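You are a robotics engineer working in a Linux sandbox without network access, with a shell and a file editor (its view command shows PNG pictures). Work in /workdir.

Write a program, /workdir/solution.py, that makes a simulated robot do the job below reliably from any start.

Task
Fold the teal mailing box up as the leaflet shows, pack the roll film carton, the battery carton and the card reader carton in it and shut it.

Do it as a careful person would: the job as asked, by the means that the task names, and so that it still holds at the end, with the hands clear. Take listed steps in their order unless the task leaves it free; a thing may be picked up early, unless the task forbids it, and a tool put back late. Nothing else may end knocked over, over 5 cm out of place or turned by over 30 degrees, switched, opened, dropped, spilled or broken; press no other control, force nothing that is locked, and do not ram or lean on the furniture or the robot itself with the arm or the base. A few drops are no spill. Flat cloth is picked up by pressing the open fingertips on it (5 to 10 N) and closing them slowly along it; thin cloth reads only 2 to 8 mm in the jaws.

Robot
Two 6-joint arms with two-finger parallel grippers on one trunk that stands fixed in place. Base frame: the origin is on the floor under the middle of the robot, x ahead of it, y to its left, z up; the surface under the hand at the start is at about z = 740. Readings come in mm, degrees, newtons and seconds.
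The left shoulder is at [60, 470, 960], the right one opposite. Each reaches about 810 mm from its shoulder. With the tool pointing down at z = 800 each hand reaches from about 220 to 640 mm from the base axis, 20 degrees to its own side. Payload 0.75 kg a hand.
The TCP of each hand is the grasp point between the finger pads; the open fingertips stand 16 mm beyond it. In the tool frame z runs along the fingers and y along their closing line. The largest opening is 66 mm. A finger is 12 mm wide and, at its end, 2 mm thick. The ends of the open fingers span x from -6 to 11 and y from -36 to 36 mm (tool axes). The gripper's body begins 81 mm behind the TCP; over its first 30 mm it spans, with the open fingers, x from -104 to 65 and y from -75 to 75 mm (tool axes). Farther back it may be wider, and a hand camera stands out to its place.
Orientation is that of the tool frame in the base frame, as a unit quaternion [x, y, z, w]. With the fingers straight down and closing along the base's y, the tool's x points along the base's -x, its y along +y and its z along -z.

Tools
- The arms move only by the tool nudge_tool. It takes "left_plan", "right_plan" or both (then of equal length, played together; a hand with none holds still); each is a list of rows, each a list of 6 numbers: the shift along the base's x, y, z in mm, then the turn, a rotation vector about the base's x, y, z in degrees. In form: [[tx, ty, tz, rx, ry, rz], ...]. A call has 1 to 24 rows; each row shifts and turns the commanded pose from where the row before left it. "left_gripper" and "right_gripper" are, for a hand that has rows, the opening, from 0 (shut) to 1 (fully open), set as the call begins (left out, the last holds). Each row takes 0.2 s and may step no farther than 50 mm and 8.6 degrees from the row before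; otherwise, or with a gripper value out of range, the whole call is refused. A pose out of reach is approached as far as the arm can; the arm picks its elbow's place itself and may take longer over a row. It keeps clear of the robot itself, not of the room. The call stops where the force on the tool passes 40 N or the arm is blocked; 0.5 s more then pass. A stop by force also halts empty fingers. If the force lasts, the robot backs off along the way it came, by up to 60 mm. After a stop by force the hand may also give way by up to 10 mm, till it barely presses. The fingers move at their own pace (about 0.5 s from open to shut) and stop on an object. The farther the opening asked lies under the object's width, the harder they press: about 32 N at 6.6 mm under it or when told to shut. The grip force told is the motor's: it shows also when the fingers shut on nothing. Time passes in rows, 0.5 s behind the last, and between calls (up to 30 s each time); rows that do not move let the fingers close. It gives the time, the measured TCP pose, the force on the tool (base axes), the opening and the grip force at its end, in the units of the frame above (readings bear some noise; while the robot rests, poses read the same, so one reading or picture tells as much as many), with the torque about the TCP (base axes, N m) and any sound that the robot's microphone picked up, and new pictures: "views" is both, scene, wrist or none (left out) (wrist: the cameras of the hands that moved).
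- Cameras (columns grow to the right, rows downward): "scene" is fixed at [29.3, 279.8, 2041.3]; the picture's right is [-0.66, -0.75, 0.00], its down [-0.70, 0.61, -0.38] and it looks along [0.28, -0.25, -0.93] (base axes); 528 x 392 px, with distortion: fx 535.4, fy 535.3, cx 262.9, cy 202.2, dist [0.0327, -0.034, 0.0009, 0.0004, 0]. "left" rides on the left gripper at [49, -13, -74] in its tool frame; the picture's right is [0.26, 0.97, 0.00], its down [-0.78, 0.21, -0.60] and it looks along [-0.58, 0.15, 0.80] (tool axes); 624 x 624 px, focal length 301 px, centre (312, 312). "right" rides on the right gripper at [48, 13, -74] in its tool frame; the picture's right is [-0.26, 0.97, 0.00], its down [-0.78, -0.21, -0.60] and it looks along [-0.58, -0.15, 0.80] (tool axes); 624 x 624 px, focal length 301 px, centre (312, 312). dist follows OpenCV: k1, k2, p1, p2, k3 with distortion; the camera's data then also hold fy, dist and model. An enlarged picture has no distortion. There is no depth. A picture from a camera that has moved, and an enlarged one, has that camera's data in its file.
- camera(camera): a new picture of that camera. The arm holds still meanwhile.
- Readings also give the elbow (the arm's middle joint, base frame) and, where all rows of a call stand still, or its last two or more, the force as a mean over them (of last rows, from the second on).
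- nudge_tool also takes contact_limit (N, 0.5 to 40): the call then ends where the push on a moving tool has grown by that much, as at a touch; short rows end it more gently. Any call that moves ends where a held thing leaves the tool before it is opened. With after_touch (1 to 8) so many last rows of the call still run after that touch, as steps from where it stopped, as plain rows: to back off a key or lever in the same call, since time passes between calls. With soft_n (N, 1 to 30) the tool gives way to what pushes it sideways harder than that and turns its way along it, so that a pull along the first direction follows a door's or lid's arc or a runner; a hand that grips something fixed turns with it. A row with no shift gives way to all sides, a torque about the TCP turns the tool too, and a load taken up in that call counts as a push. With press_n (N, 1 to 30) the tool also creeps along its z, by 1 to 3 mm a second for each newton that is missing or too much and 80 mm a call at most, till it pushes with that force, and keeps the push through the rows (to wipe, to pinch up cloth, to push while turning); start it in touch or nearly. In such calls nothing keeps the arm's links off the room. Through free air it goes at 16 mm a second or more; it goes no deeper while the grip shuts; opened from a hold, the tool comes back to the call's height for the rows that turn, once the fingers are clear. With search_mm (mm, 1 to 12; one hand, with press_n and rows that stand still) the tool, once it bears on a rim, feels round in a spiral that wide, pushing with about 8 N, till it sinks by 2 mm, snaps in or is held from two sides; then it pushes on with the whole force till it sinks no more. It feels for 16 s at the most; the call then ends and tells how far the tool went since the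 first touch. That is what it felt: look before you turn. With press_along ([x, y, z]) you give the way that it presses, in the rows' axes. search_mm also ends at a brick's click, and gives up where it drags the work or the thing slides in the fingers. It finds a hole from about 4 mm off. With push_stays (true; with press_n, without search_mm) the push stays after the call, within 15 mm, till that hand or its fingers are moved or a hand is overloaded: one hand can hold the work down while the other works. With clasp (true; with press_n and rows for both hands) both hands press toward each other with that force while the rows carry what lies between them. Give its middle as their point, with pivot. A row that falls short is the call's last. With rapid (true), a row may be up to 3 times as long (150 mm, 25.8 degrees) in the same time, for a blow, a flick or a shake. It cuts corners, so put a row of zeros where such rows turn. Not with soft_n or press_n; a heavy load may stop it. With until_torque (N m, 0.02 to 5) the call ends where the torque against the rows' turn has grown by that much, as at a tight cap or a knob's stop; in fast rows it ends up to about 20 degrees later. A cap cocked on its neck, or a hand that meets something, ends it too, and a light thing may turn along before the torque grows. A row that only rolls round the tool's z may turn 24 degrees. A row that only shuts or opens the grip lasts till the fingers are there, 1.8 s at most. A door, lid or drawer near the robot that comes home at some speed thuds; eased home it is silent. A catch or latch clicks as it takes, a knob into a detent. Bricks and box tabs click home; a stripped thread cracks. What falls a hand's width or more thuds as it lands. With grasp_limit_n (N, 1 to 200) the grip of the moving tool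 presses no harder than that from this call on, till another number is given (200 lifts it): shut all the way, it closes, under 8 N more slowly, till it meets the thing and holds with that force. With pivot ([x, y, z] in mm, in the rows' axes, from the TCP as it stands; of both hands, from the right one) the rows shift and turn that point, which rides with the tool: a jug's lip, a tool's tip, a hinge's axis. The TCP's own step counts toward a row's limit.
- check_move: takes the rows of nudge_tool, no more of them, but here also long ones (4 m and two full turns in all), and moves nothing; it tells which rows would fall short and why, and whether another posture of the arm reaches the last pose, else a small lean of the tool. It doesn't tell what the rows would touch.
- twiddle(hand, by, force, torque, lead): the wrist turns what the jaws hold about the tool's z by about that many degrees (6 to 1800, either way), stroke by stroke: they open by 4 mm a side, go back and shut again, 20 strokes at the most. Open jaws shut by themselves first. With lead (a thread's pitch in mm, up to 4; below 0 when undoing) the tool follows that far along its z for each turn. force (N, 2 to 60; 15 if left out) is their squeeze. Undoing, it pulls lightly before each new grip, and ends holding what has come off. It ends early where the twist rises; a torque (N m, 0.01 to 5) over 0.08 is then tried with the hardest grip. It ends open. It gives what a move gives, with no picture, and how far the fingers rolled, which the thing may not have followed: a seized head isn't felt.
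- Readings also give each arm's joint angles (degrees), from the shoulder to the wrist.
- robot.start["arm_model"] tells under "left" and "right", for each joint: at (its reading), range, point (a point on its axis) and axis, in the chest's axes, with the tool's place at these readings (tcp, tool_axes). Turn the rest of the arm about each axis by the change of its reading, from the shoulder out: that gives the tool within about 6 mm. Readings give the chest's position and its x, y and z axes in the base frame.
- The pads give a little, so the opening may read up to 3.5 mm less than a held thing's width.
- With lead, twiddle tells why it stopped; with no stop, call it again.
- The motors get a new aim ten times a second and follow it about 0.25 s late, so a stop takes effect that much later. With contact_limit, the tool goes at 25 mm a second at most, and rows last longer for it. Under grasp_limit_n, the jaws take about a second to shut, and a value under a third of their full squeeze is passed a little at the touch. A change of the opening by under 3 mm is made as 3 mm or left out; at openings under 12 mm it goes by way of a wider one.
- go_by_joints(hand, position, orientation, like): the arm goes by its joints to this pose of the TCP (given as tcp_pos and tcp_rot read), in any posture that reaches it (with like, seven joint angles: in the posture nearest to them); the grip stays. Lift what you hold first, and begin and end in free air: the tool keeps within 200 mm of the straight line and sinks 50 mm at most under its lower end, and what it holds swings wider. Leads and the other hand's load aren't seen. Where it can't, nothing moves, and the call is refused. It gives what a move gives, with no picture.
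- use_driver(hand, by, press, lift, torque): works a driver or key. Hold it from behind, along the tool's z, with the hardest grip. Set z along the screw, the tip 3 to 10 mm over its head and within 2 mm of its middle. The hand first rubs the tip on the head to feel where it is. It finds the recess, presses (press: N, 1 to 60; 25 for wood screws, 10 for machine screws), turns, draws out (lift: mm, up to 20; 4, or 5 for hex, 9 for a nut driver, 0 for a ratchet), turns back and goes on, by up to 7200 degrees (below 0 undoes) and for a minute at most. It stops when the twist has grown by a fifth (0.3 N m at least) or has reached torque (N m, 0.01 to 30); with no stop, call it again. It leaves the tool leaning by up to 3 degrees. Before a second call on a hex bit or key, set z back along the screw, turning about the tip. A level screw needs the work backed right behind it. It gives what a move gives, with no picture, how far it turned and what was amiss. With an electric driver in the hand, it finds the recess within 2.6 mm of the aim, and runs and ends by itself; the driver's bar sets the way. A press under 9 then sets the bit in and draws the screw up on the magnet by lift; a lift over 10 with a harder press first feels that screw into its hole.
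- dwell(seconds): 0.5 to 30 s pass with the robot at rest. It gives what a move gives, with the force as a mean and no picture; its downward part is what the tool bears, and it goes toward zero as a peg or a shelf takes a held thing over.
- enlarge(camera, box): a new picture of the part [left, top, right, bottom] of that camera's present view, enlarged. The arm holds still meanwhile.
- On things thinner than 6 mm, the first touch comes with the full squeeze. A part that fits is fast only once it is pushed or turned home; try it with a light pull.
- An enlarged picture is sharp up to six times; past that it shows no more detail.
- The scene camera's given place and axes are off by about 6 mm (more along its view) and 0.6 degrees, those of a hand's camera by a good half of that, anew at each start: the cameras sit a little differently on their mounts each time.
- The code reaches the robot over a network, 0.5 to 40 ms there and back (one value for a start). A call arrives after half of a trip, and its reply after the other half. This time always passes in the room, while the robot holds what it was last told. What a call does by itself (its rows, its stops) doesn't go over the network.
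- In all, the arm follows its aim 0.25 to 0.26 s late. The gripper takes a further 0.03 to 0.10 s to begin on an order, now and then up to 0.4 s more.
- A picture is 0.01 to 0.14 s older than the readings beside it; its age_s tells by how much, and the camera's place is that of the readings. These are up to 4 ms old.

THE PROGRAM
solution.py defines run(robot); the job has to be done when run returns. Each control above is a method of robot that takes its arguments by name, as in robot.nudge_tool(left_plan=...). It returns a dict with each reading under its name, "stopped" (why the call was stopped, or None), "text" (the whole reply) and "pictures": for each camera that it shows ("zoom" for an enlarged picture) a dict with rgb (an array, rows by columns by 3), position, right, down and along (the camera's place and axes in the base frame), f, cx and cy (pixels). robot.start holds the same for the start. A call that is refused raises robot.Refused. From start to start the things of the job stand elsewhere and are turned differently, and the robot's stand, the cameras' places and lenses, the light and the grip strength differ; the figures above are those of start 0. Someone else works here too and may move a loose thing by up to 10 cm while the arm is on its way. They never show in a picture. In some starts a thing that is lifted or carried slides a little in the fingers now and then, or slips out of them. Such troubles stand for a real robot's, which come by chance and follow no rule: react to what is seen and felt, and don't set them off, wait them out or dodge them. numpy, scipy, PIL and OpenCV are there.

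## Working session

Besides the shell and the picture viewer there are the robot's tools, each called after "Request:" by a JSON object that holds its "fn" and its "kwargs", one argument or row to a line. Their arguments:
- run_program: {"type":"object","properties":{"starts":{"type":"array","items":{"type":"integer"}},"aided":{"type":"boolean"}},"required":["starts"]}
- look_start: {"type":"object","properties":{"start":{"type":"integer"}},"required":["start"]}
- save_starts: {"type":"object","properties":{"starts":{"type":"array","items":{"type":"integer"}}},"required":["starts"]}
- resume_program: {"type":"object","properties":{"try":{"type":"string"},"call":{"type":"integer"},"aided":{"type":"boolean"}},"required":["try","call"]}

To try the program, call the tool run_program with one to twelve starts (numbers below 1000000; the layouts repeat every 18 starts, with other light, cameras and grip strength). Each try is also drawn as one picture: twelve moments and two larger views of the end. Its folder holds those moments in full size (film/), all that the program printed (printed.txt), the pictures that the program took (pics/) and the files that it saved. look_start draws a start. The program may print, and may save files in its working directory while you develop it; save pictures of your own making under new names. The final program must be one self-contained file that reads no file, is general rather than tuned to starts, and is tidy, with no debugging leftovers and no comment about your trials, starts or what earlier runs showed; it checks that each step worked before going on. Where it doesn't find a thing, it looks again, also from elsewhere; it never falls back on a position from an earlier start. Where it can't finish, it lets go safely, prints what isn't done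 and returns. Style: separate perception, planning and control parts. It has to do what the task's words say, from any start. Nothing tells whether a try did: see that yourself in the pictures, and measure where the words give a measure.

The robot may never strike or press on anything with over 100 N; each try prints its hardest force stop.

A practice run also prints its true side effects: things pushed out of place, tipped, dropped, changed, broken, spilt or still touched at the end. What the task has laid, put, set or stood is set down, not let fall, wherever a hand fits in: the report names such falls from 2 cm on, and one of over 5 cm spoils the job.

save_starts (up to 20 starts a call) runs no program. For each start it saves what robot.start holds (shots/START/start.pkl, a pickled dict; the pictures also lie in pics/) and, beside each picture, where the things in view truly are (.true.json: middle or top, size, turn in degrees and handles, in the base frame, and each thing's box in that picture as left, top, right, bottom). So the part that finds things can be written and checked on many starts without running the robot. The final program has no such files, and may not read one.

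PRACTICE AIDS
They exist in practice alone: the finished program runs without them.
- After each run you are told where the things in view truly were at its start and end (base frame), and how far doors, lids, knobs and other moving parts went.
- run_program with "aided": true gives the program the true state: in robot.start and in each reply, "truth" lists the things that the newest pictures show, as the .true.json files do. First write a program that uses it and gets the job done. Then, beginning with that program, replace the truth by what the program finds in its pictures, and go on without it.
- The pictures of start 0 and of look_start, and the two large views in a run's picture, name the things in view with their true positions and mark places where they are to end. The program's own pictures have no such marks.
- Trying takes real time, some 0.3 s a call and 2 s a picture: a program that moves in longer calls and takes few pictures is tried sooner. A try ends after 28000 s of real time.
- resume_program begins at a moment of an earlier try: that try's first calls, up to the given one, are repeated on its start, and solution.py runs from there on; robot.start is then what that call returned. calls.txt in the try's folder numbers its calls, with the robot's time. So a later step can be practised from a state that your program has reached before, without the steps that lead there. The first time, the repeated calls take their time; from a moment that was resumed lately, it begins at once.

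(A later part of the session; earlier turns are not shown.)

```bash
cd /workdir; cat dev/k_job.py
```

```text
WORDS = dict(sideL="left side wall", sideR="right side wall", earFL="left front ear", earFR="right front ear",
             earBL="left back ear", earBR="right back ear", wingL="left wing", wingR="right wing", flap="lid flap")
FRONT = ("front", "top", "inner")


class Job:
    """The steps of the job, and their order."""

    TRIES = 5
    GRACE = 3.0

    def __init__(self, robot):
        self.rig, self.world = Rig(robot), World()
        self.hands = Hands(self.rig, self.world)
        self.eyes = Eyes(self.rig, self.hands, self.world)
        self.arms = self.rig.arms
        self.tries, self.shunned = Counter(), []

    def steps(self):
        """Each step: its name, by how much (degrees or mm) it isn't done, where the box has to lie for it
        (x, y, yaw), what does it, and the creases or the carton that this works on."""
        a = self.world.angles

        def fold(name, least, station, action, verb="folding"):
            return f"{verb} the {WORDS[name]}", least - a[name], station, action, (name,)

        if not is_locked(a):
            far, near, front = (395, 155, 7), (315, 172, 0), (310, 110, -8)
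            yield fold("sideR", 50, (308, 155, 7), self.fold_side)
            yield fold("sideL", 50, far, self.fold_side)
            for side, station in (("L", far), ("R", near)):
                yield fold("earF" + side, 64, station, self.fold_ear)
                yield fold("earB" + side, 60, station, self.fold_ear)
                yield fold("side" + side, 65, station, self.stand_side, "standing")
            end = on_inner_wall(*(a[name] for name in FRONT), 52.1)[0]
            yield "raising the front wall", 18 - end[2], near, self.raise_front, FRONT
            yield "creasing the inner wall", 44 - a["top"] - a["inner"], front, self.crease_inner, FRONT
            yield "locking the inner wall", np.inf, front, self.roll_front, FRONT
        station = 330, 43, 0
        if a["back"] < 12:
            yield fold("wingR", 87, (335, 50, 10), self.fold_wing)
            yield fold("wingL", 87, (345, 60, -20), self.fold_wing)
            yield fold("flap", 45, station, self.fold_flap)
            yield fold("earBR", 87, station, self.fold_ear, "squaring")
            yield fold("earBL", 87, station, self.fold_ear, "squaring")
        yield "raising the back wall", 18 - a["back"], station, self.raise_lid, ("back", "lid")
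        for name in CARTONS:
            yield f"packing the {name} carton", 0 if name in self.world.packed else np.inf, station, self.pack, (name,)
        yield "shutting the lid", 0 if is_shut(a) else np.inf, station, self.shut, COVER

    def open_steps(self):
        """The steps that aren't done. One that has been tried may fall a little short."""
        return [step for step in self.steps() if step[1] > self.GRACE * min(self.tries[step[0]], 3)]

    def work(self):
        self.eyes.survey()
        while steps := self.open_steps():
            what, _, station, action, things = steps[0]
            if self.tries[what] >= self.TRIES:
                return
            self.bring(flat_pose(*station, self.world.box[2, 3]), exactly=self.tries[what] > 0)
            self.tries[what] += 1
            self.attempt(what, action, *things)

    def attempt(self, what, action, *things):
        """Does one thing, frees the hands if it goes wrong, and looks what has come of it."""
        went_through = True
        try:
            action(*things)
        except (Trouble, self.rig.robot.Refused) as trouble:
            print(f"While {what}: {trouble}")
            went_through = False
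            self.hands.let_go()
        self.eyes.look(*(thing for thing in things if isinstance(thing, str) and thing in CREASES))
        return went_through

    def bring(self, station, exactly):
        """Slides the box to where a step needs it, in shorter goes if that fails."""
        world, share = self.world, 1.0
        for _ in range(10):
            shift = inverse(world.box) @ station
            if max(np.linalg.norm(shift[:2, 3]) / 12, abs(yaw_of(shift)) / 6) < (0.6 if exactly else 1) or share < 0.2:
                return
            goal = blend(world.box, next_stage(world.box, station), share)
            slid = self.attempt("sliding the box", self.tow if is_locked(world.angles) else self.drag, goal)
            share = 1.0 if slid else share / 2

    def hold(self, hand, stroke, first=True):
        self.hands.reach(hand, stroke)
        if first:
            self.eyes.confirm()
        self.hands.perform(hand, stroke)

    def drag(self, goal):
        """Slides the card over the table under the fingertips of both hands."""
        world, hands, stages = self.world, self.hands, stages_between(self.world.box, goal)
        room = world.room()
        worth, *strokes = best_pair(*(rated(arm, drags(arm, stages, room), np.eye(4), room) for arm in self.arms.values()))
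        if worth == -np.inf:
            raise Trouble("the hands can't slide the card")
        strokes = dict(zip(HANDS, strokes))
        for hand, stroke in strokes.items():
            hands.reach(hand, stroke.seen_from(inverse(world.box)))
        self.eyes.confirm()
        for run in ("press", "slide"):
            self.rig.play({hand: self.arms[hand].line(stroke.marks(np.eye(4), run)) for hand, stroke in strokes.items()},
                          rest=1)
        world.box = goal
        for _ in range(3):
            lags = {hand: (arm.aimed_tool - arm.tool)[:3, 3] * (1, 1, 0) for hand, arm in self.arms.items()}
            if max(map(np.linalg.norm, lags.values())) < 3:
                break
            self.rig.play({hand: [(arm.aim, arm.push + np.clip(0.7 * lags[hand], -6, 6))]
                           for hand, arm in self.arms.items()}, rest=1)
        hands.rise(*HANDS)

    def tow(self, goal):
        """Slides the box over the table by its front wall."""
        world, hands, stages = self.world, self.hands, stages_between(self.world.box, goal)
        hand, stroke = hands.team(lambda arm: (stroke.seen_from(inverse(world.box)) for stroke in tows(arm, stages)))
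        hands.reach(hand, stroke)
        self.eyes.confirm()
        hands.perform(hand, stroke, "grip", grasp_limit_n=14)
        hands.perform(hand, stroke, "slide", rest=1)
        hands.perform(hand, stroke, "ease", grasp_limit_n=200)
        world.box = goal

    def held_down(self, strokes, spots, force=26):
        """Lets one hand press the card on the table at one of the spots and brings the other to the start of one
        of its strokes. Gives that hand and stroke."""
        hand, stroke, holding = self.hands.team(strokes, self.hands.holding(spots, force))
        self.hold(other(hand), holding)
        self.hands.reach(hand, stroke)
        return hand, stroke

    def fold_over(self, hand, stroke, **resting):
        """Presses a crease, lets it spring back and lifts both hands off."""
        self.world.creased.update(resting)
        self.hands.perform(hand, stroke, "fold", rest=1)
        self.hands.perform(hand, stroke, "ease")
        self.world.expect(**resting)
        self.hands.rise(*HANDS)

    def get_under(self, hand, stroke):
        """Scoops at a panel's edge till its weight shows on the finger."""
        arm = self.arms[hand]
        free = arm.opening
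        for attempt in range(4):
            self.hands.perform(hand, stroke, "scoop", rest=1)
            if attempt and arm.opening > free + 0.6:
                return
            self.hands.perform(hand, stroke, "back")
        raise Trouble("the finger doesn't get under the card")

    def fold_side(self, name):
        angles = self.world.angles
        strokes = scoops if angles[name] < 16 else refolds
        hand, stroke = self.held_down(lambda arm: strokes(angles, name, 53.3, (0, -25, 25, -45, 45), 150),
                                      [(0, -45), (0, 45), (40 if name == "sideL" else -40, -45)])
        self.world.creased.add(name)
        if strokes is scoops:
            self.get_under(hand, stroke)
        self.fold_over(hand, stroke, **{name: 68.0})

    def fold_ear(self, name):
        world, end = self.world, -1 if name[3] == "F" else 1
        spots = [(0, -end * 45), (0, -end * 100), (0, end * 100), (0, end * 150)]
        if is_locked(world.angles):
            spots = list(product((0, -35, 35), (0, -20)))
        hand, stroke = self.held_down(lambda arm: ear_pushes(arm, world.box, world.angles, name), spots, 20)
        self.fold_over(hand, stroke, **{name: 92.0 if is_locked(world.angles) else 72.0})

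    def stand_side(self, name):
        world = self.world
        hand, stroke = self.held_down(lambda arm: side_pushes(arm, world.box, world.angles, name),
                                      [(0, 100), (0, -100), (0, 160), (0, -150)], 20)
        self.fold_over(hand, stroke, **{name: 68.0})

    def raise_front(self, *creases):
        deepest = 40 + 8 * self.tries["raising the front wall"]
        hand, stroke = self.held_down(lambda arm: inner_scoops(self.world.angles, deepest),
                                      [(0, 20), (0, 40), (-30, 45), (30, 45)])
        self.world.creased.update(creases)
        self.hands.perform(hand, stroke, "scoop")
        self.fold_over(hand, stroke, front=10.0, top=12.0)

    def crease_inner(self, *_):
        hand, stroke = self.held_down(lambda arm: inner_creasings(self.world.angles), [(0, 20), (0, 35), (0, 100)])
        self.hands.perform(hand, stroke, "press")
        self.fold_over(hand, stroke, front=8.0, top=14.0, inner=38.0)

    def roll_front(self, *_):
        """One hand stands the front wall up and tips the inner wall over. The other presses the side walls upright,
        so that their ears get under it. Then the wall is rolled down and pinched."""
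        world, hands, spots = self.world, self.hands, [(0, 30), (-15, 40), (0, 50)]
        hand, stroke, holding, *presses = hands.team(
            lambda arm: rolls(world.angles, 32), hands.holding(spots),
            *(lambda arm, name=name: ear_presses(world.angles, name) for name in ("earBL", "earBR")))
        helper = other(hand)
        self.hold(helper, holding)
        hands.reach(hand, stroke)
        hands.perform(hand, stroke, "tip")
        world.expect(front=88.0, top=25.0, inner=65.0, earFL=110.0, earFR=110.0)
        hands.rise(helper, by=30)
        for press, side in zip(presses, "LR"):
            hands.reach(helper, press)
            hands.perform(helper, press)
            world.expect(**{"side" + side: 88.0, "earF" + side: 90.0})
            hands.rise(helper, by=30)
        holdings = holds(self.arms[helper], world.box, spots + [(0, 100)], 26)
        self.hold(helper, hands.beside(helper, holdings, stroke, "roll", "pinch"), first=False)
        for mark in stroke.marks(world.box, "roll"):
            hands.move(hand, mark, openings={hand: mark.opening}, rest=1)
        hands.perform(hand, stroke, "pinch")
        world.expect(front=90.0, top=50.0, inner=115.0)
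        hands.rise(helper, by=30)
        self.seat_tabs(hand)
        hands.rise(helper, by=30)
        hands.perform(hand, stroke, "ease")
        world.expect(**LOCKED)
        hands.rise(*HANDS)

    def seat_tabs(self, hand):
        """With the double wall lightly pinched by one hand, both press it down till its tabs are in their slots."""
        hands, helper = self.hands, other(hand)
        press = hands.beside(helper, strip_presses())
        hands.lean_on(hand, -4 * EZ, rest=4, openings={hand: 0}, grasp_limit_n=14)
        self.hold(helper, press, first=False)
        for force in (17, 24, 31):
            hands.lean_on(helper, -force * EZ)
        for force, squeeze in ((8, 10), (16, 10), (25, 10), (15, 7)):
            hands.lean_on(hand, -force * EZ, rest=3, openings={hand: 0}, grasp_limit_n=squeeze)
        hands.lean_on(hand, NO_PUSH, openings={hand: 20}, grasp_limit_n=200)

    def lever(self, name, length, places, deepest):
        angles, hands = self.world.angles, self.hands
        strokes = levers if angles[name] < 20 else refolds
        hand, stroke = self.held_down(lambda arm: strokes(angles, name, length, places, deepest),
                                      [(0, 40), (0, 20), (0, 0)])
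        self.world.creased.add(name)
        if strokes is levers:
            hands.perform(hand, stroke, "press")
            hands.perform(hand, stroke, "pinch", grasp_limit_n=15)
            hands.perform(hand, stroke, "lift")
            hands.perform(hand, stroke, "back", grasp_limit_n=200)
        self.fold_over(hand, stroke, **{name: 0.59 * (deepest - 16)})

    def fold_wing(self, name):
        self.lever(name, 45, np.sign(PANELS[name][2][1]) * vec(207, 195), 172)

    def fold_flap(self, name):
        self.lever(name, 44.5, (0, -30, 30), 108)

    def raise_lid(self, *creases):
        hand, stroke = self.held_down(lambda arm: lid_lifts(self.world.angles), [(0, 20), (0, 0)], 15)
        self.world.creased.update(creases)
        self.hands.perform(hand, stroke)
        self.world.expect(back=26.0)
        self.hands.rise(*HANDS, by=30)

    def plan_carry(self, carton):
        """The hand, its grip and the carton's place in the box, all in the base frame."""
        world, room = self.world, self.world.room()
        places = packing_places(carton, world.packed.values())
        for place, hand in product(islice(places, 6), HANDS[::-1]):
            worth, *carry = best_carry(self.arms[hand], carton, world.box @ place, room)
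            if worth > -np.inf:
                return hand, *carry
        raise Trouble("no hand can take the carton to the box")

    def hover_over(self, name):
        """Finds a carton and brings a hand over it. Gives the carton and how it is to be carried."""
        fallen, table = self.tries[f"packing the {name} carton"] > 1, self.world.box[2, 3]
        carton = self.eyes.find(name, fallen, self.shunned)
        for _ in range(3):
            hand, grip, goal = self.plan_carry(carton)
            self.hands.travel(hand, pose(HOVER * EZ) @ carton.place @ grip, carton.size[1] + 24)
            seen = self.eyes.find_below(hand, carton, [table + BOARD] + [table + CARD] * fallen)
            if seen is None:
                self.shunned = self.shunned[-1:] + [carton.place[:2, 3]]
                raise Trouble("the carton isn't where it was seen")
            shift = inverse(carton.place) @ seen.place
            carton = seen.seen_from(turn_about(seen.place[:3, 3], EZ * 180 * round(yaw_of(shift) / 180)))
            if np.linalg.norm(shift[:2, 3]) < 12 and abs(wrap(yaw_of(shift), 180)) < 10:
                return carton, hand, grip, goal
        raise Trouble("the carton doesn't stay in one place")

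    def pick(self, hand, carton, grip):
        """Feels for what the carton lies on, grips the carton and lifts it. Gives the tool's pose in its frame."""
        hands, arm, table = self.hands, self.arms[hand], self.world.box[2, 3]

        def lowest():
            return apply(arm.tool, finger_points(round(arm.opening)))[:, 2].min()

        def lower(level, speed):
            tool = carton.place @ grip
            tool[2, 3] += level - apply(tool, finger_points(round(arm.opening)))[:, 2].min()
            hands.move(hand, Mark(tool, speed=speed), rest=1)

        hands.move(hand, Mark(pose(45 * EZ) @ carton.place @ grip))
        lower(table + BOARD + 7, 80)
        if lowest() > table + BOARD + 14:
            raise Trouble("a finger has landed on something")
        lower(table - 2, 40)
        support = lowest()
        lower(support + 3, 60)
        self.rig.play({}, {hand: 0}, rest=4, grasp_limit_n=18)
        if abs(arm.opening - carton.size[1]) > 6:
            raise Trouble("the carton isn't in the fingers")
        held = inverse(pose((support - carton.place[2, 3]) * EZ) @ carton.place) @ arm.tool
        held[1, 3] = grip[1, 3]
        hands.move(hand, Mark(pose(25 * EZ) @ arm.aimed_tool, speed=80), carrying=True)
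        return held

    def put(self, hand, carton, held, place):
        """Carries the carton to a place, sets it down there and lets go."""
        hands, arm = self.hands, self.arms[hand]
        above = pose(HOVER * EZ) @ place @ held
        self.rig.play({hand: route(arm, above, round(arm.opening), self.world.room(), None, lowest=95)}, carrying=True)
        self.eyes.find_in_hand(hand, carton, held)
        if arm.opening < carton.size[1] - 8:
            raise Trouble("the carton has slipped out")
        hands.move(hand, Mark(pose(15 * EZ) @ place @ held, speed=100), Mark(place @ held, -3 * EZ, 40), rest=1, carrying=True)
        self.rig.play({}, {hand: carton.size[1] + 9}, rest=2, grasp_limit_n=200)
        hands.move(hand, Mark(place @ held), Mark(above, speed=100))

    def pack(self, name):
        world = self.world
        carton, hand, grip, goal = self.hover_over(name)
        if not (self.tries[f"packing the {name} carton"] > 2 and is_packed(carton.seen_from(inverse(world.box)))):
            held = self.pick(hand, carton, grip)
            try:
                self.put(hand, carton, held, goal)
            except Trouble:
                if self.arms[hand].opening > carton.size[1] - 8 and self.arms[hand].pinching:
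                    self.put(hand, carton, held, carton.place)
                raise
            carton = self.eyes.find_below(hand, Carton(name, goal, carton.size, 1.0), [goal[2, 3]])
        if carton is None or not is_packed(carton.seen_from(inverse(world.box))):
            raise Trouble("the carton doesn't lie where it was to go")
        world.packed[name] = carton.seen_from(inverse(world.box))
        self.shunned = []

    def shut(self, *creases):
        world, hands = self.world, self.hands
        world.creased.update(creases)
        if world.angles["back"] + world.angles["lid"] > 155:
            hand, stroke = hands.team(lambda arm: lid_presses(world.angles))
            self.hold(hand, stroke)
        else:
            hand, stroke, flap = hands.team(lambda arm: lid_pushes(world.angles), lambda arm: flap_pushes(world.angles))
            helper = other(hand)
            hands.reach(helper, flap)
            self.eyes.confirm()
            hands.perform(helper, flap, "press")
            hands.reach(hand, stroke)
            hands.perform(hand, stroke, "lift", "fold")
            hands.perform(helper, flap, "take", rest=1)
            hands.perform(hand, stroke, "prop", "brace")
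            for run in ("fold", "tuck", "shut", "ease"):
                hands.perform(helper, flap, run, rest=1)
            hands.perform(hand, stroke, "ease")
        world.expect(**SHUT)
        hands.rise(*HANDS, by=40)
        hands.withdraw()
        self.rig.call("dwell", seconds=5)


def run(robot):
    job = Job(robot)
    try:
        job.work()
    except (Trouble, robot.Refused) as trouble:
        print("Stopped:", trouble)
        with suppress(Trouble, robot.Refused):
            job.hands.let_go()
            job.hands.withdraw()
    left = [step[0] for step in job.open_steps()]
    print("Not done: " + ", ".join(left) if left else "The box is folded, packed and shut.")
```

```bash
cd /workdir; cat dev/h_plan.py
```

```text
def facing(z, x):
    """Tool axes with the fingers along z and the tool's x as near to x as may be."""
    z = unit(z)
    y = unit(np.cross(z, x))
    return np.stack([np.cross(y, z), y, z], 1)


def leaning(heading, lean, roll=0.0):
    """Tool axes: fingers down but tipped by `lean` toward the compass direction `heading`, the camera on the
    side they come from, then rolled about the fingers."""
    return turn(EZ * heading) @ turn(EY * -lean) @ np.diag([-1.0, 1, -1]) @ turn(EZ * roll)


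def placed(point, axes, tool_point=(3, 0, 16)):
    """The tool pose with these axes that puts a point of the tool (the tip of the shut fingers) at a place."""
    return pose(np.asarray(point, float) - axes @ tool_point, axes)


READY = vec(30, 10, 100, 0, 60, 0)


def posture(arm, tool):
    """Joint angles for a tool pose with the wrist bent the usual way; None if there are none."""
    q = arm.kin.solve(tool, READY)
    if q is not None and q[4] < 0:
        q = np.r_[q[:3], wrap(q[3] + 180), -q[4], wrap(q[5] + 180)]
    if q is not None:
        q[3:] = wrap(q[3:])
    return q if arm.kin.margin(q) > 4 else None


def bearing(arm, point):
    return np.degrees(np.arctan2(*(np.asarray(point)[1::-1] - arm.kin.shoulder[1::-1])))


def finger_section(opening, back):
    """Points on the fingers' surface at this distance behind their end, in the tool's frame."""
    low, high = -2 - 0.38 * min(back, 71), 8.5 + 0.176 * back + max(0, min(back, 66) - 54) * 0.57
    faces = 0.1 * back, 1.5 + min(0.435 * back, 15.5 + 0.176 * back)
    return np.array([(x, side * (opening / 2 + y), 16 - back)
                     for y in faces for x in np.linspace(low, high, 3) for side in (-1, 1)])


@lru_cache
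def finger_points(opening):
    return np.concatenate([finger_section(opening, back) for back in (0, 4, 9, 14, 20, 27, 35, 44, 54, 66, 78)])


def block(xs, ys, zs, spacing=20):
    axes = [np.linspace(a, b, int(abs(b - a) / spacing) + 2) for a, b in (xs, ys, zs)]
    return np.stack(np.meshgrid(*axes), -1).reshape(-1, 3)


BODY = np.concatenate([block((-22, 20), (-76, 76), (-74, -100)), block((-110, -40), (-26, 26), (-90, -140)),
                       block((20, 63), (-25, 25), (-71, -90)), block((-25, 25), (-30, 30), (-110, -220))])


def hand_points(tool, opening):
    return apply(tool, np.concatenate([finger_points(opening), BODY]))


def parking(arm, eye):
    """A posture at the arm's own side in which it hides little of the table from the scene camera."""
    rays = np.concatenate([block((190, 540), (-60, 470), (TABLE_Z, TABLE_Z), 35),
                           block((290, 620), (-390, -100), (TABLE_Z, TABLE_Z), 35)]) - eye
    rays /= np.linalg.norm(rays, axis=1)[:, None]
    choices = []
    for rank, (x, y, z) in enumerate(((300, 480, 980), (280, 560, 940), (240, 640, 900), (130, 720, 900), (20, 740, 900))):
        point = vec(x, -y * arm.kin.sign, z)
        q = posture(arm, placed(point, leaning(bearing(arm, point), 0)))
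        if q is not None:
            tool, joints, _ = arm.kin.chain(q)
            links = np.concatenate([np.linspace(joints[1:3], joints[2:4], 8).reshape(-1, 3), apply(tool, BODY[::4])])
            apart = np.linalg.norm(np.cross(links[:, None] - eye, rays), axis=2).min(0)
            choices.append(((apart < 40).sum() + 3 * rank, q))
    return min(choices, key=lambda choice: choice[0])[1]


def overlook(arm, point, height):
    """A tool pose from which the hand's camera looks down on a point of the table."""
    heading = bearing(arm, point)
    reach = min(np.linalg.norm(point[:2] - arm.kin.shoulder[:2]) - 0.5 * height, 480)
    return placed((*arm.kin.shoulder[:2] + reach * vec(cosd(heading), sind(heading)), point[2] + height), leaning(heading, 0))


def survey_postures(arm, box):
    """Postures from which the hand's camera sees the flat blank from many sides, one after the other."""
    middle = apply(box, (0, 50, 0))
    middle[:2] = np.clip(middle[:2], (280, -50), (400, 200))
    heading = bearing(arm, middle)
    postures = []
    for swing, lean, roll, height in ((0, 5, 0, 140), (-60, 30, 10, 105), (-60, 35, 80, 100), (0, 40, 130, 100),
                                      (60, 35, 50, 95), (50, 30, -50, 115), (0, 45, -120, 95), (0, 20, -70, 95)):
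        axes = leaning(heading + swing, lean, roll + swing)
        sight = axes @ nominal_mount(arm.hand)[:3, 2]
        tip = middle + height * EZ - np.r_[unit(sight[:2]) * min(90, -height * np.hypot(*sight[:2]) / sight[2]), 0]
        for back in range(0, 200, 10):
            tool = placed(tip - back * vec(cosd(heading), sind(heading), 0), axes)
            tool[0, 3] -= max(0.0, hand_points(tool, 66)[:, 0].max() - 470)
            q = posture(arm, tool)
            if q is not None and 35 < q[2] < 150 and abs(q[3]) < 95 and 18 < q[4] < 115:
                postures.append(q)
                break
    return postures


def crease_frame(angles, name):
    """A frame on a crease, in the box's frame: x along the crease's axis, y the way the panel points at an
    angle of zero, z the way it folds."""
    parent, point, axis, _ = PANELS[name]
    return panel_poses(angles)[parent] @ pose(point, np.stack([axis, np.cross(EZ, axis), EZ], 1))


def on_arc(frame, angle, radius, along=0.0, lift=0.0):
    """The point at this radius on a panel folded by this angle, `lift` off its middle plane toward its inside."""
    return apply(frame, (along, radius * cosd(angle) - lift * sind(angle), radius * sind(angle) + lift * cosd(angle)))


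def lowest_tip(axes, opening=0.0, side=1):
    """The point of a finger's end that touches a level surface first."""
    slope = axes[2, 0]
    return vec(3.25 if abs(slope) < 0.03 else -2 if slope > 0 else 8.5, side * opening / 2, 16)


class Room:
    """What a hand has to keep clear of."""

    PLATE = vec(178, 0, 845)
    FAR, FAR_SLOPE = 490.0, 0.5
    RIGHT, RIGHT_HEIGHT = -60.0, 42.0

    def __init__(self, box, angles, far=FAR, cartons=()):
        self.table, self.far = box[2, 3], far
        self.cards = {name: (inverse(box @ m), np.r_[PANELS[name][3].min(0), 0], np.r_[PANELS[name][3].max(0), CARD])
                      for name, m in panel_poses(angles).items()}
        self.lying = {name for name, m in panel_poses(angles).items() if m[2, 2] > 0.99}
        for carton in cartons:
            self.cards[carton.name] = inverse(carton.place), carton.size * (-0.5, -0.5, 0), carton.size * (0.5, 0.5, 1)

    def to_card(self, points, but=()):
        nearest = np.inf
        for name, (back, low, high) in self.cards.items():
            if name not in but:
                p = apply(back, points)
                nearest = min(nearest, np.linalg.norm(np.maximum(np.maximum(low - p, p - high), 0), axis=1).min())
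        return nearest

    def clearance(self, tools, opening, working=True, but=()):
        """The least distance (mm) of a hand at these poses. Working fingers may touch the table and the card."""
        fingers, body = (np.concatenate([apply(tool, part) for tool in tools]) for part in (finger_points(opening), BODY))
        x, y, z = np.concatenate([fingers, body]).T
        free = body if working else np.concatenate([fingers, body])
        height = z - self.table
        return min(np.maximum(x - self.PLATE[0], z - self.PLATE[2]).min(),
                   np.maximum(self.far + self.FAR_SLOPE * height - x, self.RIGHT - y).min(),
                   np.maximum(y - self.RIGHT, height - self.RIGHT_HEIGHT).min() if not working else np.inf,
                   free[:, 2].min() - self.table, self.to_card(free, but) - 4)


def slack(arm, tools):
    """How many degrees the arm keeps from its joints' ends, from a stretched elbow and from a straight wrist."""
    q, least = posture(arm, tools[0]), np.inf
    for tool in tools:
        q = None if q is None else arm.kin.solve(tool, q)
        if q is None:
            return -99.0
        least = min(least, arm.kin.margin(q) - 3, q[2] - 27, q[4] - 10, 110 - abs(q[3]))
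    return least


def strained_slack(arm, mark, opening):
    """A push is made by aiming beyond the mark. That aim, too, has to be in reach and clear of the robot."""
    q = posture(arm, mark.tool)
    if q is None:
        return -99.0
    q = q + arm.strain_of(q, mark.push)
    x, _, z = hand_points(arm.kin.forward(q), opening).T
    return min(3 * (arm.kin.margin(q) - 2), np.maximum(x - Room.PLATE[0], z - Room.PLATE[2]).min())


def swept(tools, opening):
    return cKDTree(np.concatenate([hand_points(tool, opening) for tool in tools]))


def gap(first, second):
    """The least distance between the spaces that two hands sweep."""
    small, large = sorted((first, second), key=lambda tree: tree.n)
    return min(large.query(small.data, distance_upper_bound=40)[0].min(), 40.0)


class Stroke:
    """A way for one hand to do something: an opening (mm) and named runs of marks in the box's frame.
    `cost` tells how much less it is liked than others. `touches` names the standing panels that the fingers
    may come near, `moves` the panels that will have left their place, and `shared` the runs for which the other
    hand's work is planned, if not all."""

    def __init__(self, opening, cost=0.0, touches=PANELS, moves=(), shared=(), **runs):
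        self.opening, self.cost, self.runs = opening, cost, runs
        self.touches, self.moves, self.shared = touches, moves, shared

    def marks(self, box, *names):
        return [mark.seen_from(box) for name in names or self.runs for mark in self.runs[name]]

    def seen_from(self, frame):
        return Stroke(self.opening, self.cost, self.touches, self.moves, self.shared,
                      **{name: self.marks(frame, name) for name in self.runs})

    def tools(self, box, *names):
        kept = []
        for mark in self.marks(box, *names):
            if all(np.abs(mark.tool - tool).max() > 10 or np.abs(mark.tool - tool)[:3, :3].max() > 0.15 for tool in kept):
                kept.append(mark.tool)
        return kept


ENOUGH = 16.0


def rated(arm, strokes, box, room):
    """Those of the strokes that can be done, each with the least of its margins and the space it sweeps."""
    found = []
    for stroke in strokes:
        tools = stroke.tools(box)
        margin = min(slack(arm, tools), ENOUGH)
        if margin > 0:
            margin = min(margin, strained_slack(arm, max(stroke.marks(box), key=lambda mark: mark.push @ mark.push),
                                                stroke.opening))
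        if margin > 0:
            descent = np.concatenate([apply(tools[0], finger_points(stroke.opening)) + z * EZ for z in range(0, 41, 8)])
            margin = min(margin, room.clearance(tools, stroke.opening, but=stroke.moves), 3 * (room.to_card(descent) - 3))
        if margin > 0 and stroke.touches is not PANELS:
            fingers = np.concatenate([apply(tool, finger_points(stroke.opening)) for tool in tools])
            margin = min(margin, 2 * (room.to_card(fingers, room.lying.union(stroke.touches)) - 4))
        if margin > 0:
            found.append((margin, stroke, swept(stroke.tools(box, *stroke.shared), stroke.opening)))
    return found


def best_pair(first, second):
    """Of two hands' rated strokes, the two that go together best, and their worth."""
    def worth(a, b, apart=np.inf):
        margin = min(a[0], b[0], apart - 12)
        return margin - a[1].cost - b[1].cost if margin > 0 else -np.inf

    best = -np.inf, None, None
    for a, b in sorted(product(first, second), key=lambda pair: -worth(*pair)):
        if worth(a, b) <= best[0]:
            break
        best = max(best, (worth(a, b, gap(a[2], b[2])), a[1], b[1]), key=lambda choice: choice[0])
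    return best


def best_team(work, *helps):
    """The rated stroke of one hand that goes best with each of several jobs of the other hand.
    Gives its worth, the stroke and the other hand's strokes."""
    best = -np.inf,
    for choice in sorted(work, key=lambda choice: choice[1].cost - choice[0]):
        if choice[0] - choice[1].cost <= best[0]:
            break
        pairs = [best_pair([choice], job) for job in helps]
        worth = min((pair[0] for pair in pairs), default=choice[0] - choice[1].cost)
        best = max(best, (worth, choice[1], *(pair[2] for pair in pairs)), key=lambda team: team[0])
    return best


def route(arm, goal, opening, room, other, lowest=0, forced=False):
    """A clear path in free air, no lower than this over the table, from where the arm is aimed to a tool pose,
    which it comes down on. If `forced`, the best path is taken however tight it is."""
    end = posture(arm, goal)
    if end is None:
        raise Trouble(f"the {arm.hand} hand can't reach {goal[:3, 3].round()}")
    width, best = max(opening, round(arm.opening)), (-np.inf, None)
    for back, height in product((0, 50, 110, 200), (50, 100, 150, 220, 290)):
        over = []
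        for tool in (arm.aimed_tool, goal):
            rise = pose((0, 0, max(room.table + max(height, lowest) - apply(tool, (3, 0, 16))[2], 0))) @ tool
            over.append([rise, pose(back * unit(vec(0, -arm.kin.sign, 0))) @ rise])
        try:
            up = arm.line([Mark(tool) for tool in over[0]], (arm.aim, NO_PUSH))
            down = arm.line([Mark(tool) for tool in over[1]], (end, NO_PUSH))[::-1]
        except Trouble:
            continue
        across = arm.swing(down[0][0], up[-1][0])
        tools = [arm.kin.forward(q) for q in np.linspace(up[-1][0], down[0][0], 2 * len(across) + 1)]
        margin = min(room.clearance(tools, width, working=False) - 4, min(q[4] for q, _ in up + down) - 6, 12)
        if other:
            margin = min(margin, gap(swept(tools, width), swept([other.tool], round(other.opening))) - 8)
        if margin > best[0]:
            best = margin, up + across + down[1:] + [(end, NO_PUSH)]
        if margin >= 12:
            break
    if best[1] is None or best[0] < -2 and not forced:
        raise Trouble(f"the {arm.hand} hand finds no clear way")
    return [step for step, before in zip(best[1], [None] + best[1])
            if before is None or np.abs(step[0] - before[0]).max() > 1e-3]


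def holds(arm, box, spots, force, height=CARD):
    """Strokes that press the shut fingers on the card at one of these spots."""
    for rank, spot in enumerate(spots):
        for axes, lean in natural_axes(arm, box, (*spot, 0), (0, 10, 20, 28, 36, 44, 52), swings=(0, 25, 50)):
            over, on = (placed((*spot, z), axes, lowest_tip(axes)) for z in (height + 12, height))
            yield Stroke(0, 1.5 * rank + lean / 20, (), press=[Mark(over), Mark(on, speed=40), Mark(on, -force * EZ)])


def next_stage(box, station):
    """Where to slide the box next on its way to a station. A blank that has to turn far does so about its middle,
    where there is room for that, and by no more than the fingertips can follow at one go."""
    left = yaw_of(inverse(box) @ station)
    if abs(left) < 50:
        return station
    yaw = yaw_of(box) + left / np.ceil(abs(left) / 42)
< truncated lines 313-482 >
...lls(angles, along):
    """Strokes in which one finger stands the front wall up and tips the inner wall over the ears (`tip`), and later
    rolls it down while the other finger comes down outside the front wall, till the two pinch the walls together."""
    edge = on_inner_wall(angles["front"], angles["top"], angles["inner"], 55)[0]
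    for lean, tilt in product((0, 12, -12, 24, -24), (15, 24)):
        def at(y, z, push=(0, 0), opening=64):
            axes = turn(EX * (4 + (tilt - 4) * opening / 64)) @ turn(EY * lean * opening / 64) @ np.diag([-1.0, 1, -1])
            return Mark(placed((along, y, z), axes, lowest_tip(axes, max(opening, 9))), (0, *push), 70, opening)

        first = np.degrees(np.arctan2(edge[2] - 10, -71.5 - edge[1]))
        arc = [at(-71.5 - radius * cosd(a), 1.5 + radius * sind(a), (4 * sind(a), 4 * cosd(a)))
               for a, radius in zip(np.linspace(first + 10, 119, 7), (88, 84, 82, 81, 80, 79, 78))]
        yield Stroke(64, abs(lean) / 12 + (tilt > 20), shared=["tip"],
                     tip=[at(edge[1] - 12, max(edge[2] - 10, 64 * sind(tilt) + 8)), *arc, at(-32, 65, (0, -5))],
                     roll=[at(-25, 57, (1, -6)), at(-24, 44, (0, -7)), at(-29, 31, (-2, -6), 54), at(-36, 22, (-2, -4), 42),
                           at(-47, 20, opening=29)],
                     pinch=[at(-63, 20, opening=0)] * 3,
                     ease=[at(-48, 20, opening=40), at(-42, 45, opening=50), at(-40, 80, opening=50)])


def strip_presses(force=10):
    """Strokes that press on the strip on top of the double front wall, the fingers' ends across it."""
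    for along, lean, yaw, flip in product((-66, 66, -55, 55), (10, 20, 30, 40), (0, 25, -25), (1, -1)):
        axes = turn(EZ * yaw) @ turn(EY * lean * np.sign(along)) @ facing(-EZ, flip * EY)
        over, on = (placed((along, -68, z), axes) for z in (74, 60))
        yield Stroke(0, lean / 20 + abs(yaw) / 25 + (abs(along) > 60),
                     press=[Mark(over), Mark(on, speed=40), Mark(on, -force * EZ)])


def touching(axes, point, normal, depth):
    """The tool pose in which the shut fingers, `depth` mm behind their end, push on a point along a normal."""
    section = finger_section(0, depth)
    middle = section.mean(0)
    return placed(point - normal * ((section - middle) @ axes.T @ normal).max(), axes, middle)


def natural_axes(arm, box, point, leans, rolls=(90, -90, 0, 180), swings=(0, 25)):
    """Tool axes, in the box's frame, that suit an arm at a point of the box, each with its lean."""
    for swing, lean, roll in product(swings, leans, rolls):
        if lean or not swing:
            yield box[:3, :3].T @ leaning(bearing(arm, apply(box, point)) + swing * arm.kin.sign, lean, roll), lean


def ear_pushes(arm, box, angles, name):
    """Strokes that swing an ear round its crease, far enough to stay, and let it come back. They push low and
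    far out on the ear, since a push elsewhere tips the side wall instead. Once the side wall is held, the ear is
    pressed flat on it: it has to stay square, or the back wall would jam under it."""
    frame = crease_frame(angles, name)
    upward = np.sign(PANELS[name][3][0, 0] * PANELS[name][2][0])
    first, deepest, squeeze = (angles[name], 174, 11) if is_locked(angles) else (angles[name], 145, 0)
    for axes, lean in natural_axes(arm, box, on_arc(frame, 0, 0, 110 * upward), (10, 20, 30, 40), range(0, 360, 45),
                                   (-50, -25, 0, 25, 50, 75)):
        def at(angle, lift=-CARD / 2, force=0.0):
            normal = unit(normal_at(frame, angle) * (1, 1, 0))
            point = on_arc(frame, angle, np.interp(angle, (30, 90), (55, 44)), 109 * upward)
            return Mark(touching(axes, point + lift * normal, normal, 6), force * normal, 80)

        def at_upper_edge(angle):
            upper = apply(inverse(frame @ pose(rotation=turn(EX * angle))) @ at(angle).tool, finger_section(0, 34))
            return upper[:, 1].min(), upper[:, 2].max()

        lever, overhang = at_upper_edge(first)
        if (lever > 38 or first > 45) and overhang < 30:
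            yield Stroke(0, max(52 - lever, 0) / 2 * (first < 45) + max(overhang - 15, 0) / 2
                         + max(at_upper_edge(deepest)[1], 0) * squeeze / 20, moves=[name],
                         fold=[at(first, -max(overhang, 0) - 13)] + [at(a) for a in np.linspace(first, deepest, 11)]
                         + [at(deepest, force=squeeze)] * 2 * (squeeze > 0),
                         ease=[at(a) for a in np.arange(deepest - 25, 0.59 * deepest - 50, -22)])


def side_pushes(arm, box, angles, name, deepest=102, places=(0,)):
    """Strokes that push a side wall upright by its upper edge and let it come back."""
    frame = crease_frame(angles, name)
    inward = -frame[:3, 1]
    for rank, place in enumerate(places):
        for axes, lean in natural_axes(arm, box, on_arc(frame, 90, 53), (0, 10, 20, 30, 40), range(0, 360, 45), (0, 25, 50)):
            def at(angle, lift=-CARD / 2):
                return Mark(touching(axes, on_arc(frame, angle, 53) + lift * inward + place * EY, inward, 22), speed=80)

            overhang = max(0.0, -axes[:, 2] @ inward)
            yield Stroke(0, 2 * rank + lean / 10 + 30 * overhang,
                         fold=[at(angles[name], -14), at(angles[name]), at(80), at(deepest)], ease=[at(60)])


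def ear_presses(angles, name):
    """Strokes that pinch an ear and press it down on the base, which stands its side wall upright."""
    side = PANELS[name][0]
    x, y = np.sign(PANELS[name][3][0])

    def spot(angle):
        return apply(panel_poses({**angles, side: angle})[name], (x * 120, y * 116, CARD / 2))

    across = unit(panel_poses({**angles, side: 85})[name][:3, 2] * (1, 1, 0))
    across *= np.sign(across[1])
    for lean, tilt, flip in product((0, 14, -14, 28, -28), (0, 10), (1, -1)):
        along = np.cross(across, EZ)
        axes = turn(along * -tilt) @ turn(across * lean) @ np.stack([-flip * along, flip * across, -EZ], 1)
        start = spot(angles[side])
        yield Stroke(26, abs(lean) / 14 + tilt / 5,
                     grip=[Mark(placed(start + 28 * EZ, axes)), Mark(placed(start, axes), speed=80)]
                     + [Mark(placed(start, axes), opening=0)] * 3,
                     press=[Mark(placed(spot(a), axes), -force * EZ, 60) for a, force in ((82, 6), (93, 11), (93, 11))],
                     ease=[Mark(placed(spot(86), axes), speed=60), Mark(placed(spot(86), axes), opening=26)])


PACKING = {"roll film": (0, 39, 0), "battery": (-31, -15, 90), "card reader": (31, -15, 90)}
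HOLD = vec(73, 53)
HOVER = 78.0


def is_packed(carton):
    """Whether a carton, given in the box's frame, lies where it leaves room for the wings and the flap."""
    return (np.abs(carton.corners()[:, :2] - (0, 1.7)) < HOLD + 3).all()


def packing_places(carton, packed):
    """Free places for a carton in the box's frame, the planned one first."""
    x, y, yaw = PACKING[carton.name]
    taken = Room(pose(-1000 * EZ), {}, cartons=packed)
    rim = block(*[(-side / 2, side / 2) for side in carton.size[:2]], (5, 5), 6)
    free = []
    for dx, dy, turned in sorted(product(range(-96, 97, 6), range(-84, 85, 6), (0, 90)), key=np.linalg.norm):
        place = flat_pose(x + dx, y + dy, yaw + turned, CARD)
        points = apply(place, rim)
        if (np.abs(points[:, :2] - (0, 1.7)) < HOLD).all() and taken.to_card(points) > 4 \
                and all(np.linalg.norm(place[:3, 3] - other[:3, 3]) > 10 for other in free):
            free.append(place)
            yield place


def carton_grips():
    """Tool poses, in a carton's frame, that grip it across its width, the best liked first."""
    for cost, lean, tilt in sorted((abs(lean) / 10 + abs(tilt) / 3, lean, tilt) for lean, tilt
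                                   in product((0, 12, -12, 24, -24, 34, -34), (0, 5, -5, 10, -10))):
        for flip in (1, -1):
            yield cost, placed((0, 0, 5), turn(EX * tilt) @ turn(EY * lean) @ facing(-EZ, flip * EX), (-1, 0, 16))


def onto_carton(place, grip, opening):
    """A stroke, in the base frame, that lowers the hand to its grip on a carton at this place."""
    return Stroke(opening, touches=(), lower=[Mark(pose(z * EZ) @ place @ grip, speed=100) for z in (HOVER, 0)])


def best_carry(arm, carton, goal, room):
    """The grip with which the arm can best take a carton to a place in the base frame.
    Gives its worth, the grip, and the carton's pose there."""
    def margin(place, grip, spare):
        found = rated(arm, [onto_carton(place, grip, min(carton.size[1] + spare, 66))], np.eye(4), room)
        return found[0][0] if found else -np.inf

    best = -np.inf,
    for cost, grip in carton_grips():
        if ENOUGH - cost <= best[0]:
            break
        taking = margin(carton.place, grip, 24)
        for place in (goal, goal @ flat_pose(0, 0, 180)) if taking - cost > best[0] else ():
            best = max(best, (min(taking, margin(place, grip, 9)) - cost, grip, place), key=lambda choice: choice[0])
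    return best


COVER = ("back", "lid", "flap", "wingL", "wingR")
LID_CREASE, FLAP_CREASE = PANELS["lid"][1][1], PANELS["flap"][1][1]


def lid_lifts(angles):
    """Strokes that take the flap by its faces and raise the back wall and the lid with it."""
    for lean, flip, highest in product((0, 15, -15, 30, -30), (1, -1), (80, 70)):
        def at(back, flap, radius=22, **more):
            m = panel_poses(dict(back=back, flap=flap))["flap"]
            axes = m[:3, :3] @ turn(EZ * lean) @ facing(-EY, flip * EX)
            return Mark(placed(apply(m, (0, FLAP_CREASE + radius, CARD / 2)), axes), speed=120, **more)

        back, flap = angles["back"] + 0.7 * angles["lid"], angles["flap"] + 0.3 * angles["lid"]
        rests = 0.59 * (highest - 16)
        yield Stroke(36, abs(lean) / 15 + (80 - highest) / 3, moves=COVER,
                     grip=[at(back, flap, 65), at(back, flap)] + [at(back, flap, opening=0)] * 3,
                     lift=[at(a, np.interp(a, (0, 45, 80), (flap, 55, 42))) for a in np.linspace(back, highest, 8)[1:]]
                     + [at(a, 50) for a in np.linspace(highest, rests, 4)[1:]],
                     ease=[at(rests, 50, opening=36)] * 2 + [at(rests, 50, 65, opening=36)])


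SHUT_FINGERS = np.concatenate([finger_section(0, back) for back in range(0, 50, 2)])


def against(m, axes, y, end):
    """The tool pose in which the shut fingers touch the outer face of a panel (pose m) that ends at `end`,
    their tip at `y`."""
    tool = placed(apply(m, (0, y, 0)), axes)
    points = apply(inverse(m) @ tool, SHUT_FINGERS)
    return pose(-points[points[:, 1] <= end, 2].max() * m[:3, 2]) @ tool


HANDED_OVER = dict(back=90, lid=44)


def lid_pushes(angles):
    """Strokes that push the lid over from behind till the wings are between the side walls, and later back the
    box up by its back wall."""
    for lean, swing, roll in product((30, 38), (0, 20, -20), (0, 90, 180, -90)):
        axes = leaning(swing - 90, lean, roll)

        def at(back, lid, radius, force=0.0, clear=0.0):
            m = panel_poses(dict(back=back, lid=lid))["lid"]
            return Mark(pose(clear * EY) @ against(m, axes, LID_CREASE + radius, FLAP_CREASE + 1), force * m[:3, 2], 120)

        back, lid, last = angles["back"], angles["lid"], HANDED_OVER["lid"]
        behind = against(panel_poses(dict(back=88))["back"], axes, LID_CREASE - 10, LID_CREASE + 1)
        yield Stroke(0, abs(swing) / 20 + (roll != 0), moves=COVER,
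                     lift=[at(back, lid, 108, clear=45), at(back, lid, 108)]
                     + [at(a, lid, 108, 2) for a in np.linspace(back, 91, 6)[1:]],
                     fold=[at(91, a, 105, 3) for a in np.linspace(lid, last, 6)[1:]],
                     prop=[at(91, last, 105, clear=30), Mark(pose((0, 25, 20)) @ behind), Mark(pose(15 * EY) @ behind),
                           Mark(behind, speed=60)],
                     brace=[Mark(behind, -3 * EY)],
                     ease=[Mark(pose(15 * EY) @ behind), Mark(pose((0, 25, 20)) @ behind)])


def flap_pushes(angles, force=20, span=50):
    """Strokes that first hold the box by its front wall and then take the lid over. With the jaws astride the
    flap's crease, one finger steers the flap in behind the front wall and the other brings the lid down."""
    over_box = Room(np.eye(4), {**angles, **HANDED_OVER})
    for lean, sideways, side in product((38, 46), (0, 12, -12), (1, -1)):
        def tilted(by):
            return turn(EX * by) @ turn(EY * sideways) @ np.diag([-side, side, -1.0])

        def on_flap(lid, flap, least=3, radius=30, clear=0.0):
            m = panel_poses(dict(back=89, lid=lid, flap=flap))["flap"]
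            axes = tilted(max(np.degrees(np.arcsin(radius * sind(flap) / span)) + lid - 91, least))
            push = np.interp(flap, (angles["flap"], 105), (0, 4.5)) * m[:3, 2] - 2 * EZ * (least < 4)
            return Mark(placed(apply(m, (0, FLAP_CREASE + radius, -clear)), axes, lowest_tip(axes, span, -side)), push, 60, span)

        def on_lid(lid, tilt, force):
            m, axes = panel_poses(dict(back=89, lid=lid))["lid"], tilted(tilt)
            return Mark(placed(apply(m, (0, FLAP_CREASE - 44, 0)), axes, lowest_tip(axes, 64, side)), -force * EZ, 60, 64)

        over, on = (placed((0, -68, z), tilted(lean), lowest_tip(tilted(lean))) for z in (72, 57.5))
        flap = angles["flap"]
        if over_box.to_card(hand_points(on, 0), set(PANELS) - set(COVER)) > 7:
            yield Stroke(0, abs(sideways) / 12, moves=COVER, shared=["press", "take"],
                         press=[Mark(over), Mark(on, speed=40), Mark(on, force * vec(0, 0.3, -1))],
                         take=[Mark(on), Mark(pose((0, -35, 20)) @ on), Mark(pose((0, -35, 115)) @ on),
                               on_flap(44, flap, lean, clear=16), on_flap(44, flap, lean), on_flap(53, flap + 14, lean)],
                         fold=[on_flap(54, flap + 16), on_flap(57, 80), on_flap(60, 92), on_flap(63, 101), on_flap(66, 105)],
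                         tuck=[on_flap(71, 104), on_flap(76, 101)],
                         shut=[on_lid(77, 6, 6), on_lid(80, 0, 8), on_lid(86, 0, 10), on_lid(91, 3, 12), on_lid(91, 3, 22)],
                         ease=[on_lid(91, 3, 0), on_lid(85, 0, 0), on_lid(75, 0, 0)])


def lid_presses(angles):
    """Strokes that press the lid down near its flap."""
    for lean, swing, roll in product((10, 20, 30), (0, 25, -25), (0, 90, 180, -90)):
        axes = leaning(swing + 90, lean, roll)

        def at(lid, force=0.0):
            m = panel_poses(dict(back=88, lid=lid))["lid"]
            return Mark(against(m, axes, FLAP_CREASE - 16, FLAP_CREASE), -force * EZ, 50)

        first = min(angles["lid"] + angles["back"] - 88, 88)
        yield Stroke(0, abs(swing) / 25 + lean / 20, moves=COVER,
                     press=[at(first - 10), at(first), at((first + 92) / 2, 6), at(92, 9), at(92, 20)],
                     ease=[at(92), at(86), at(78)])
```

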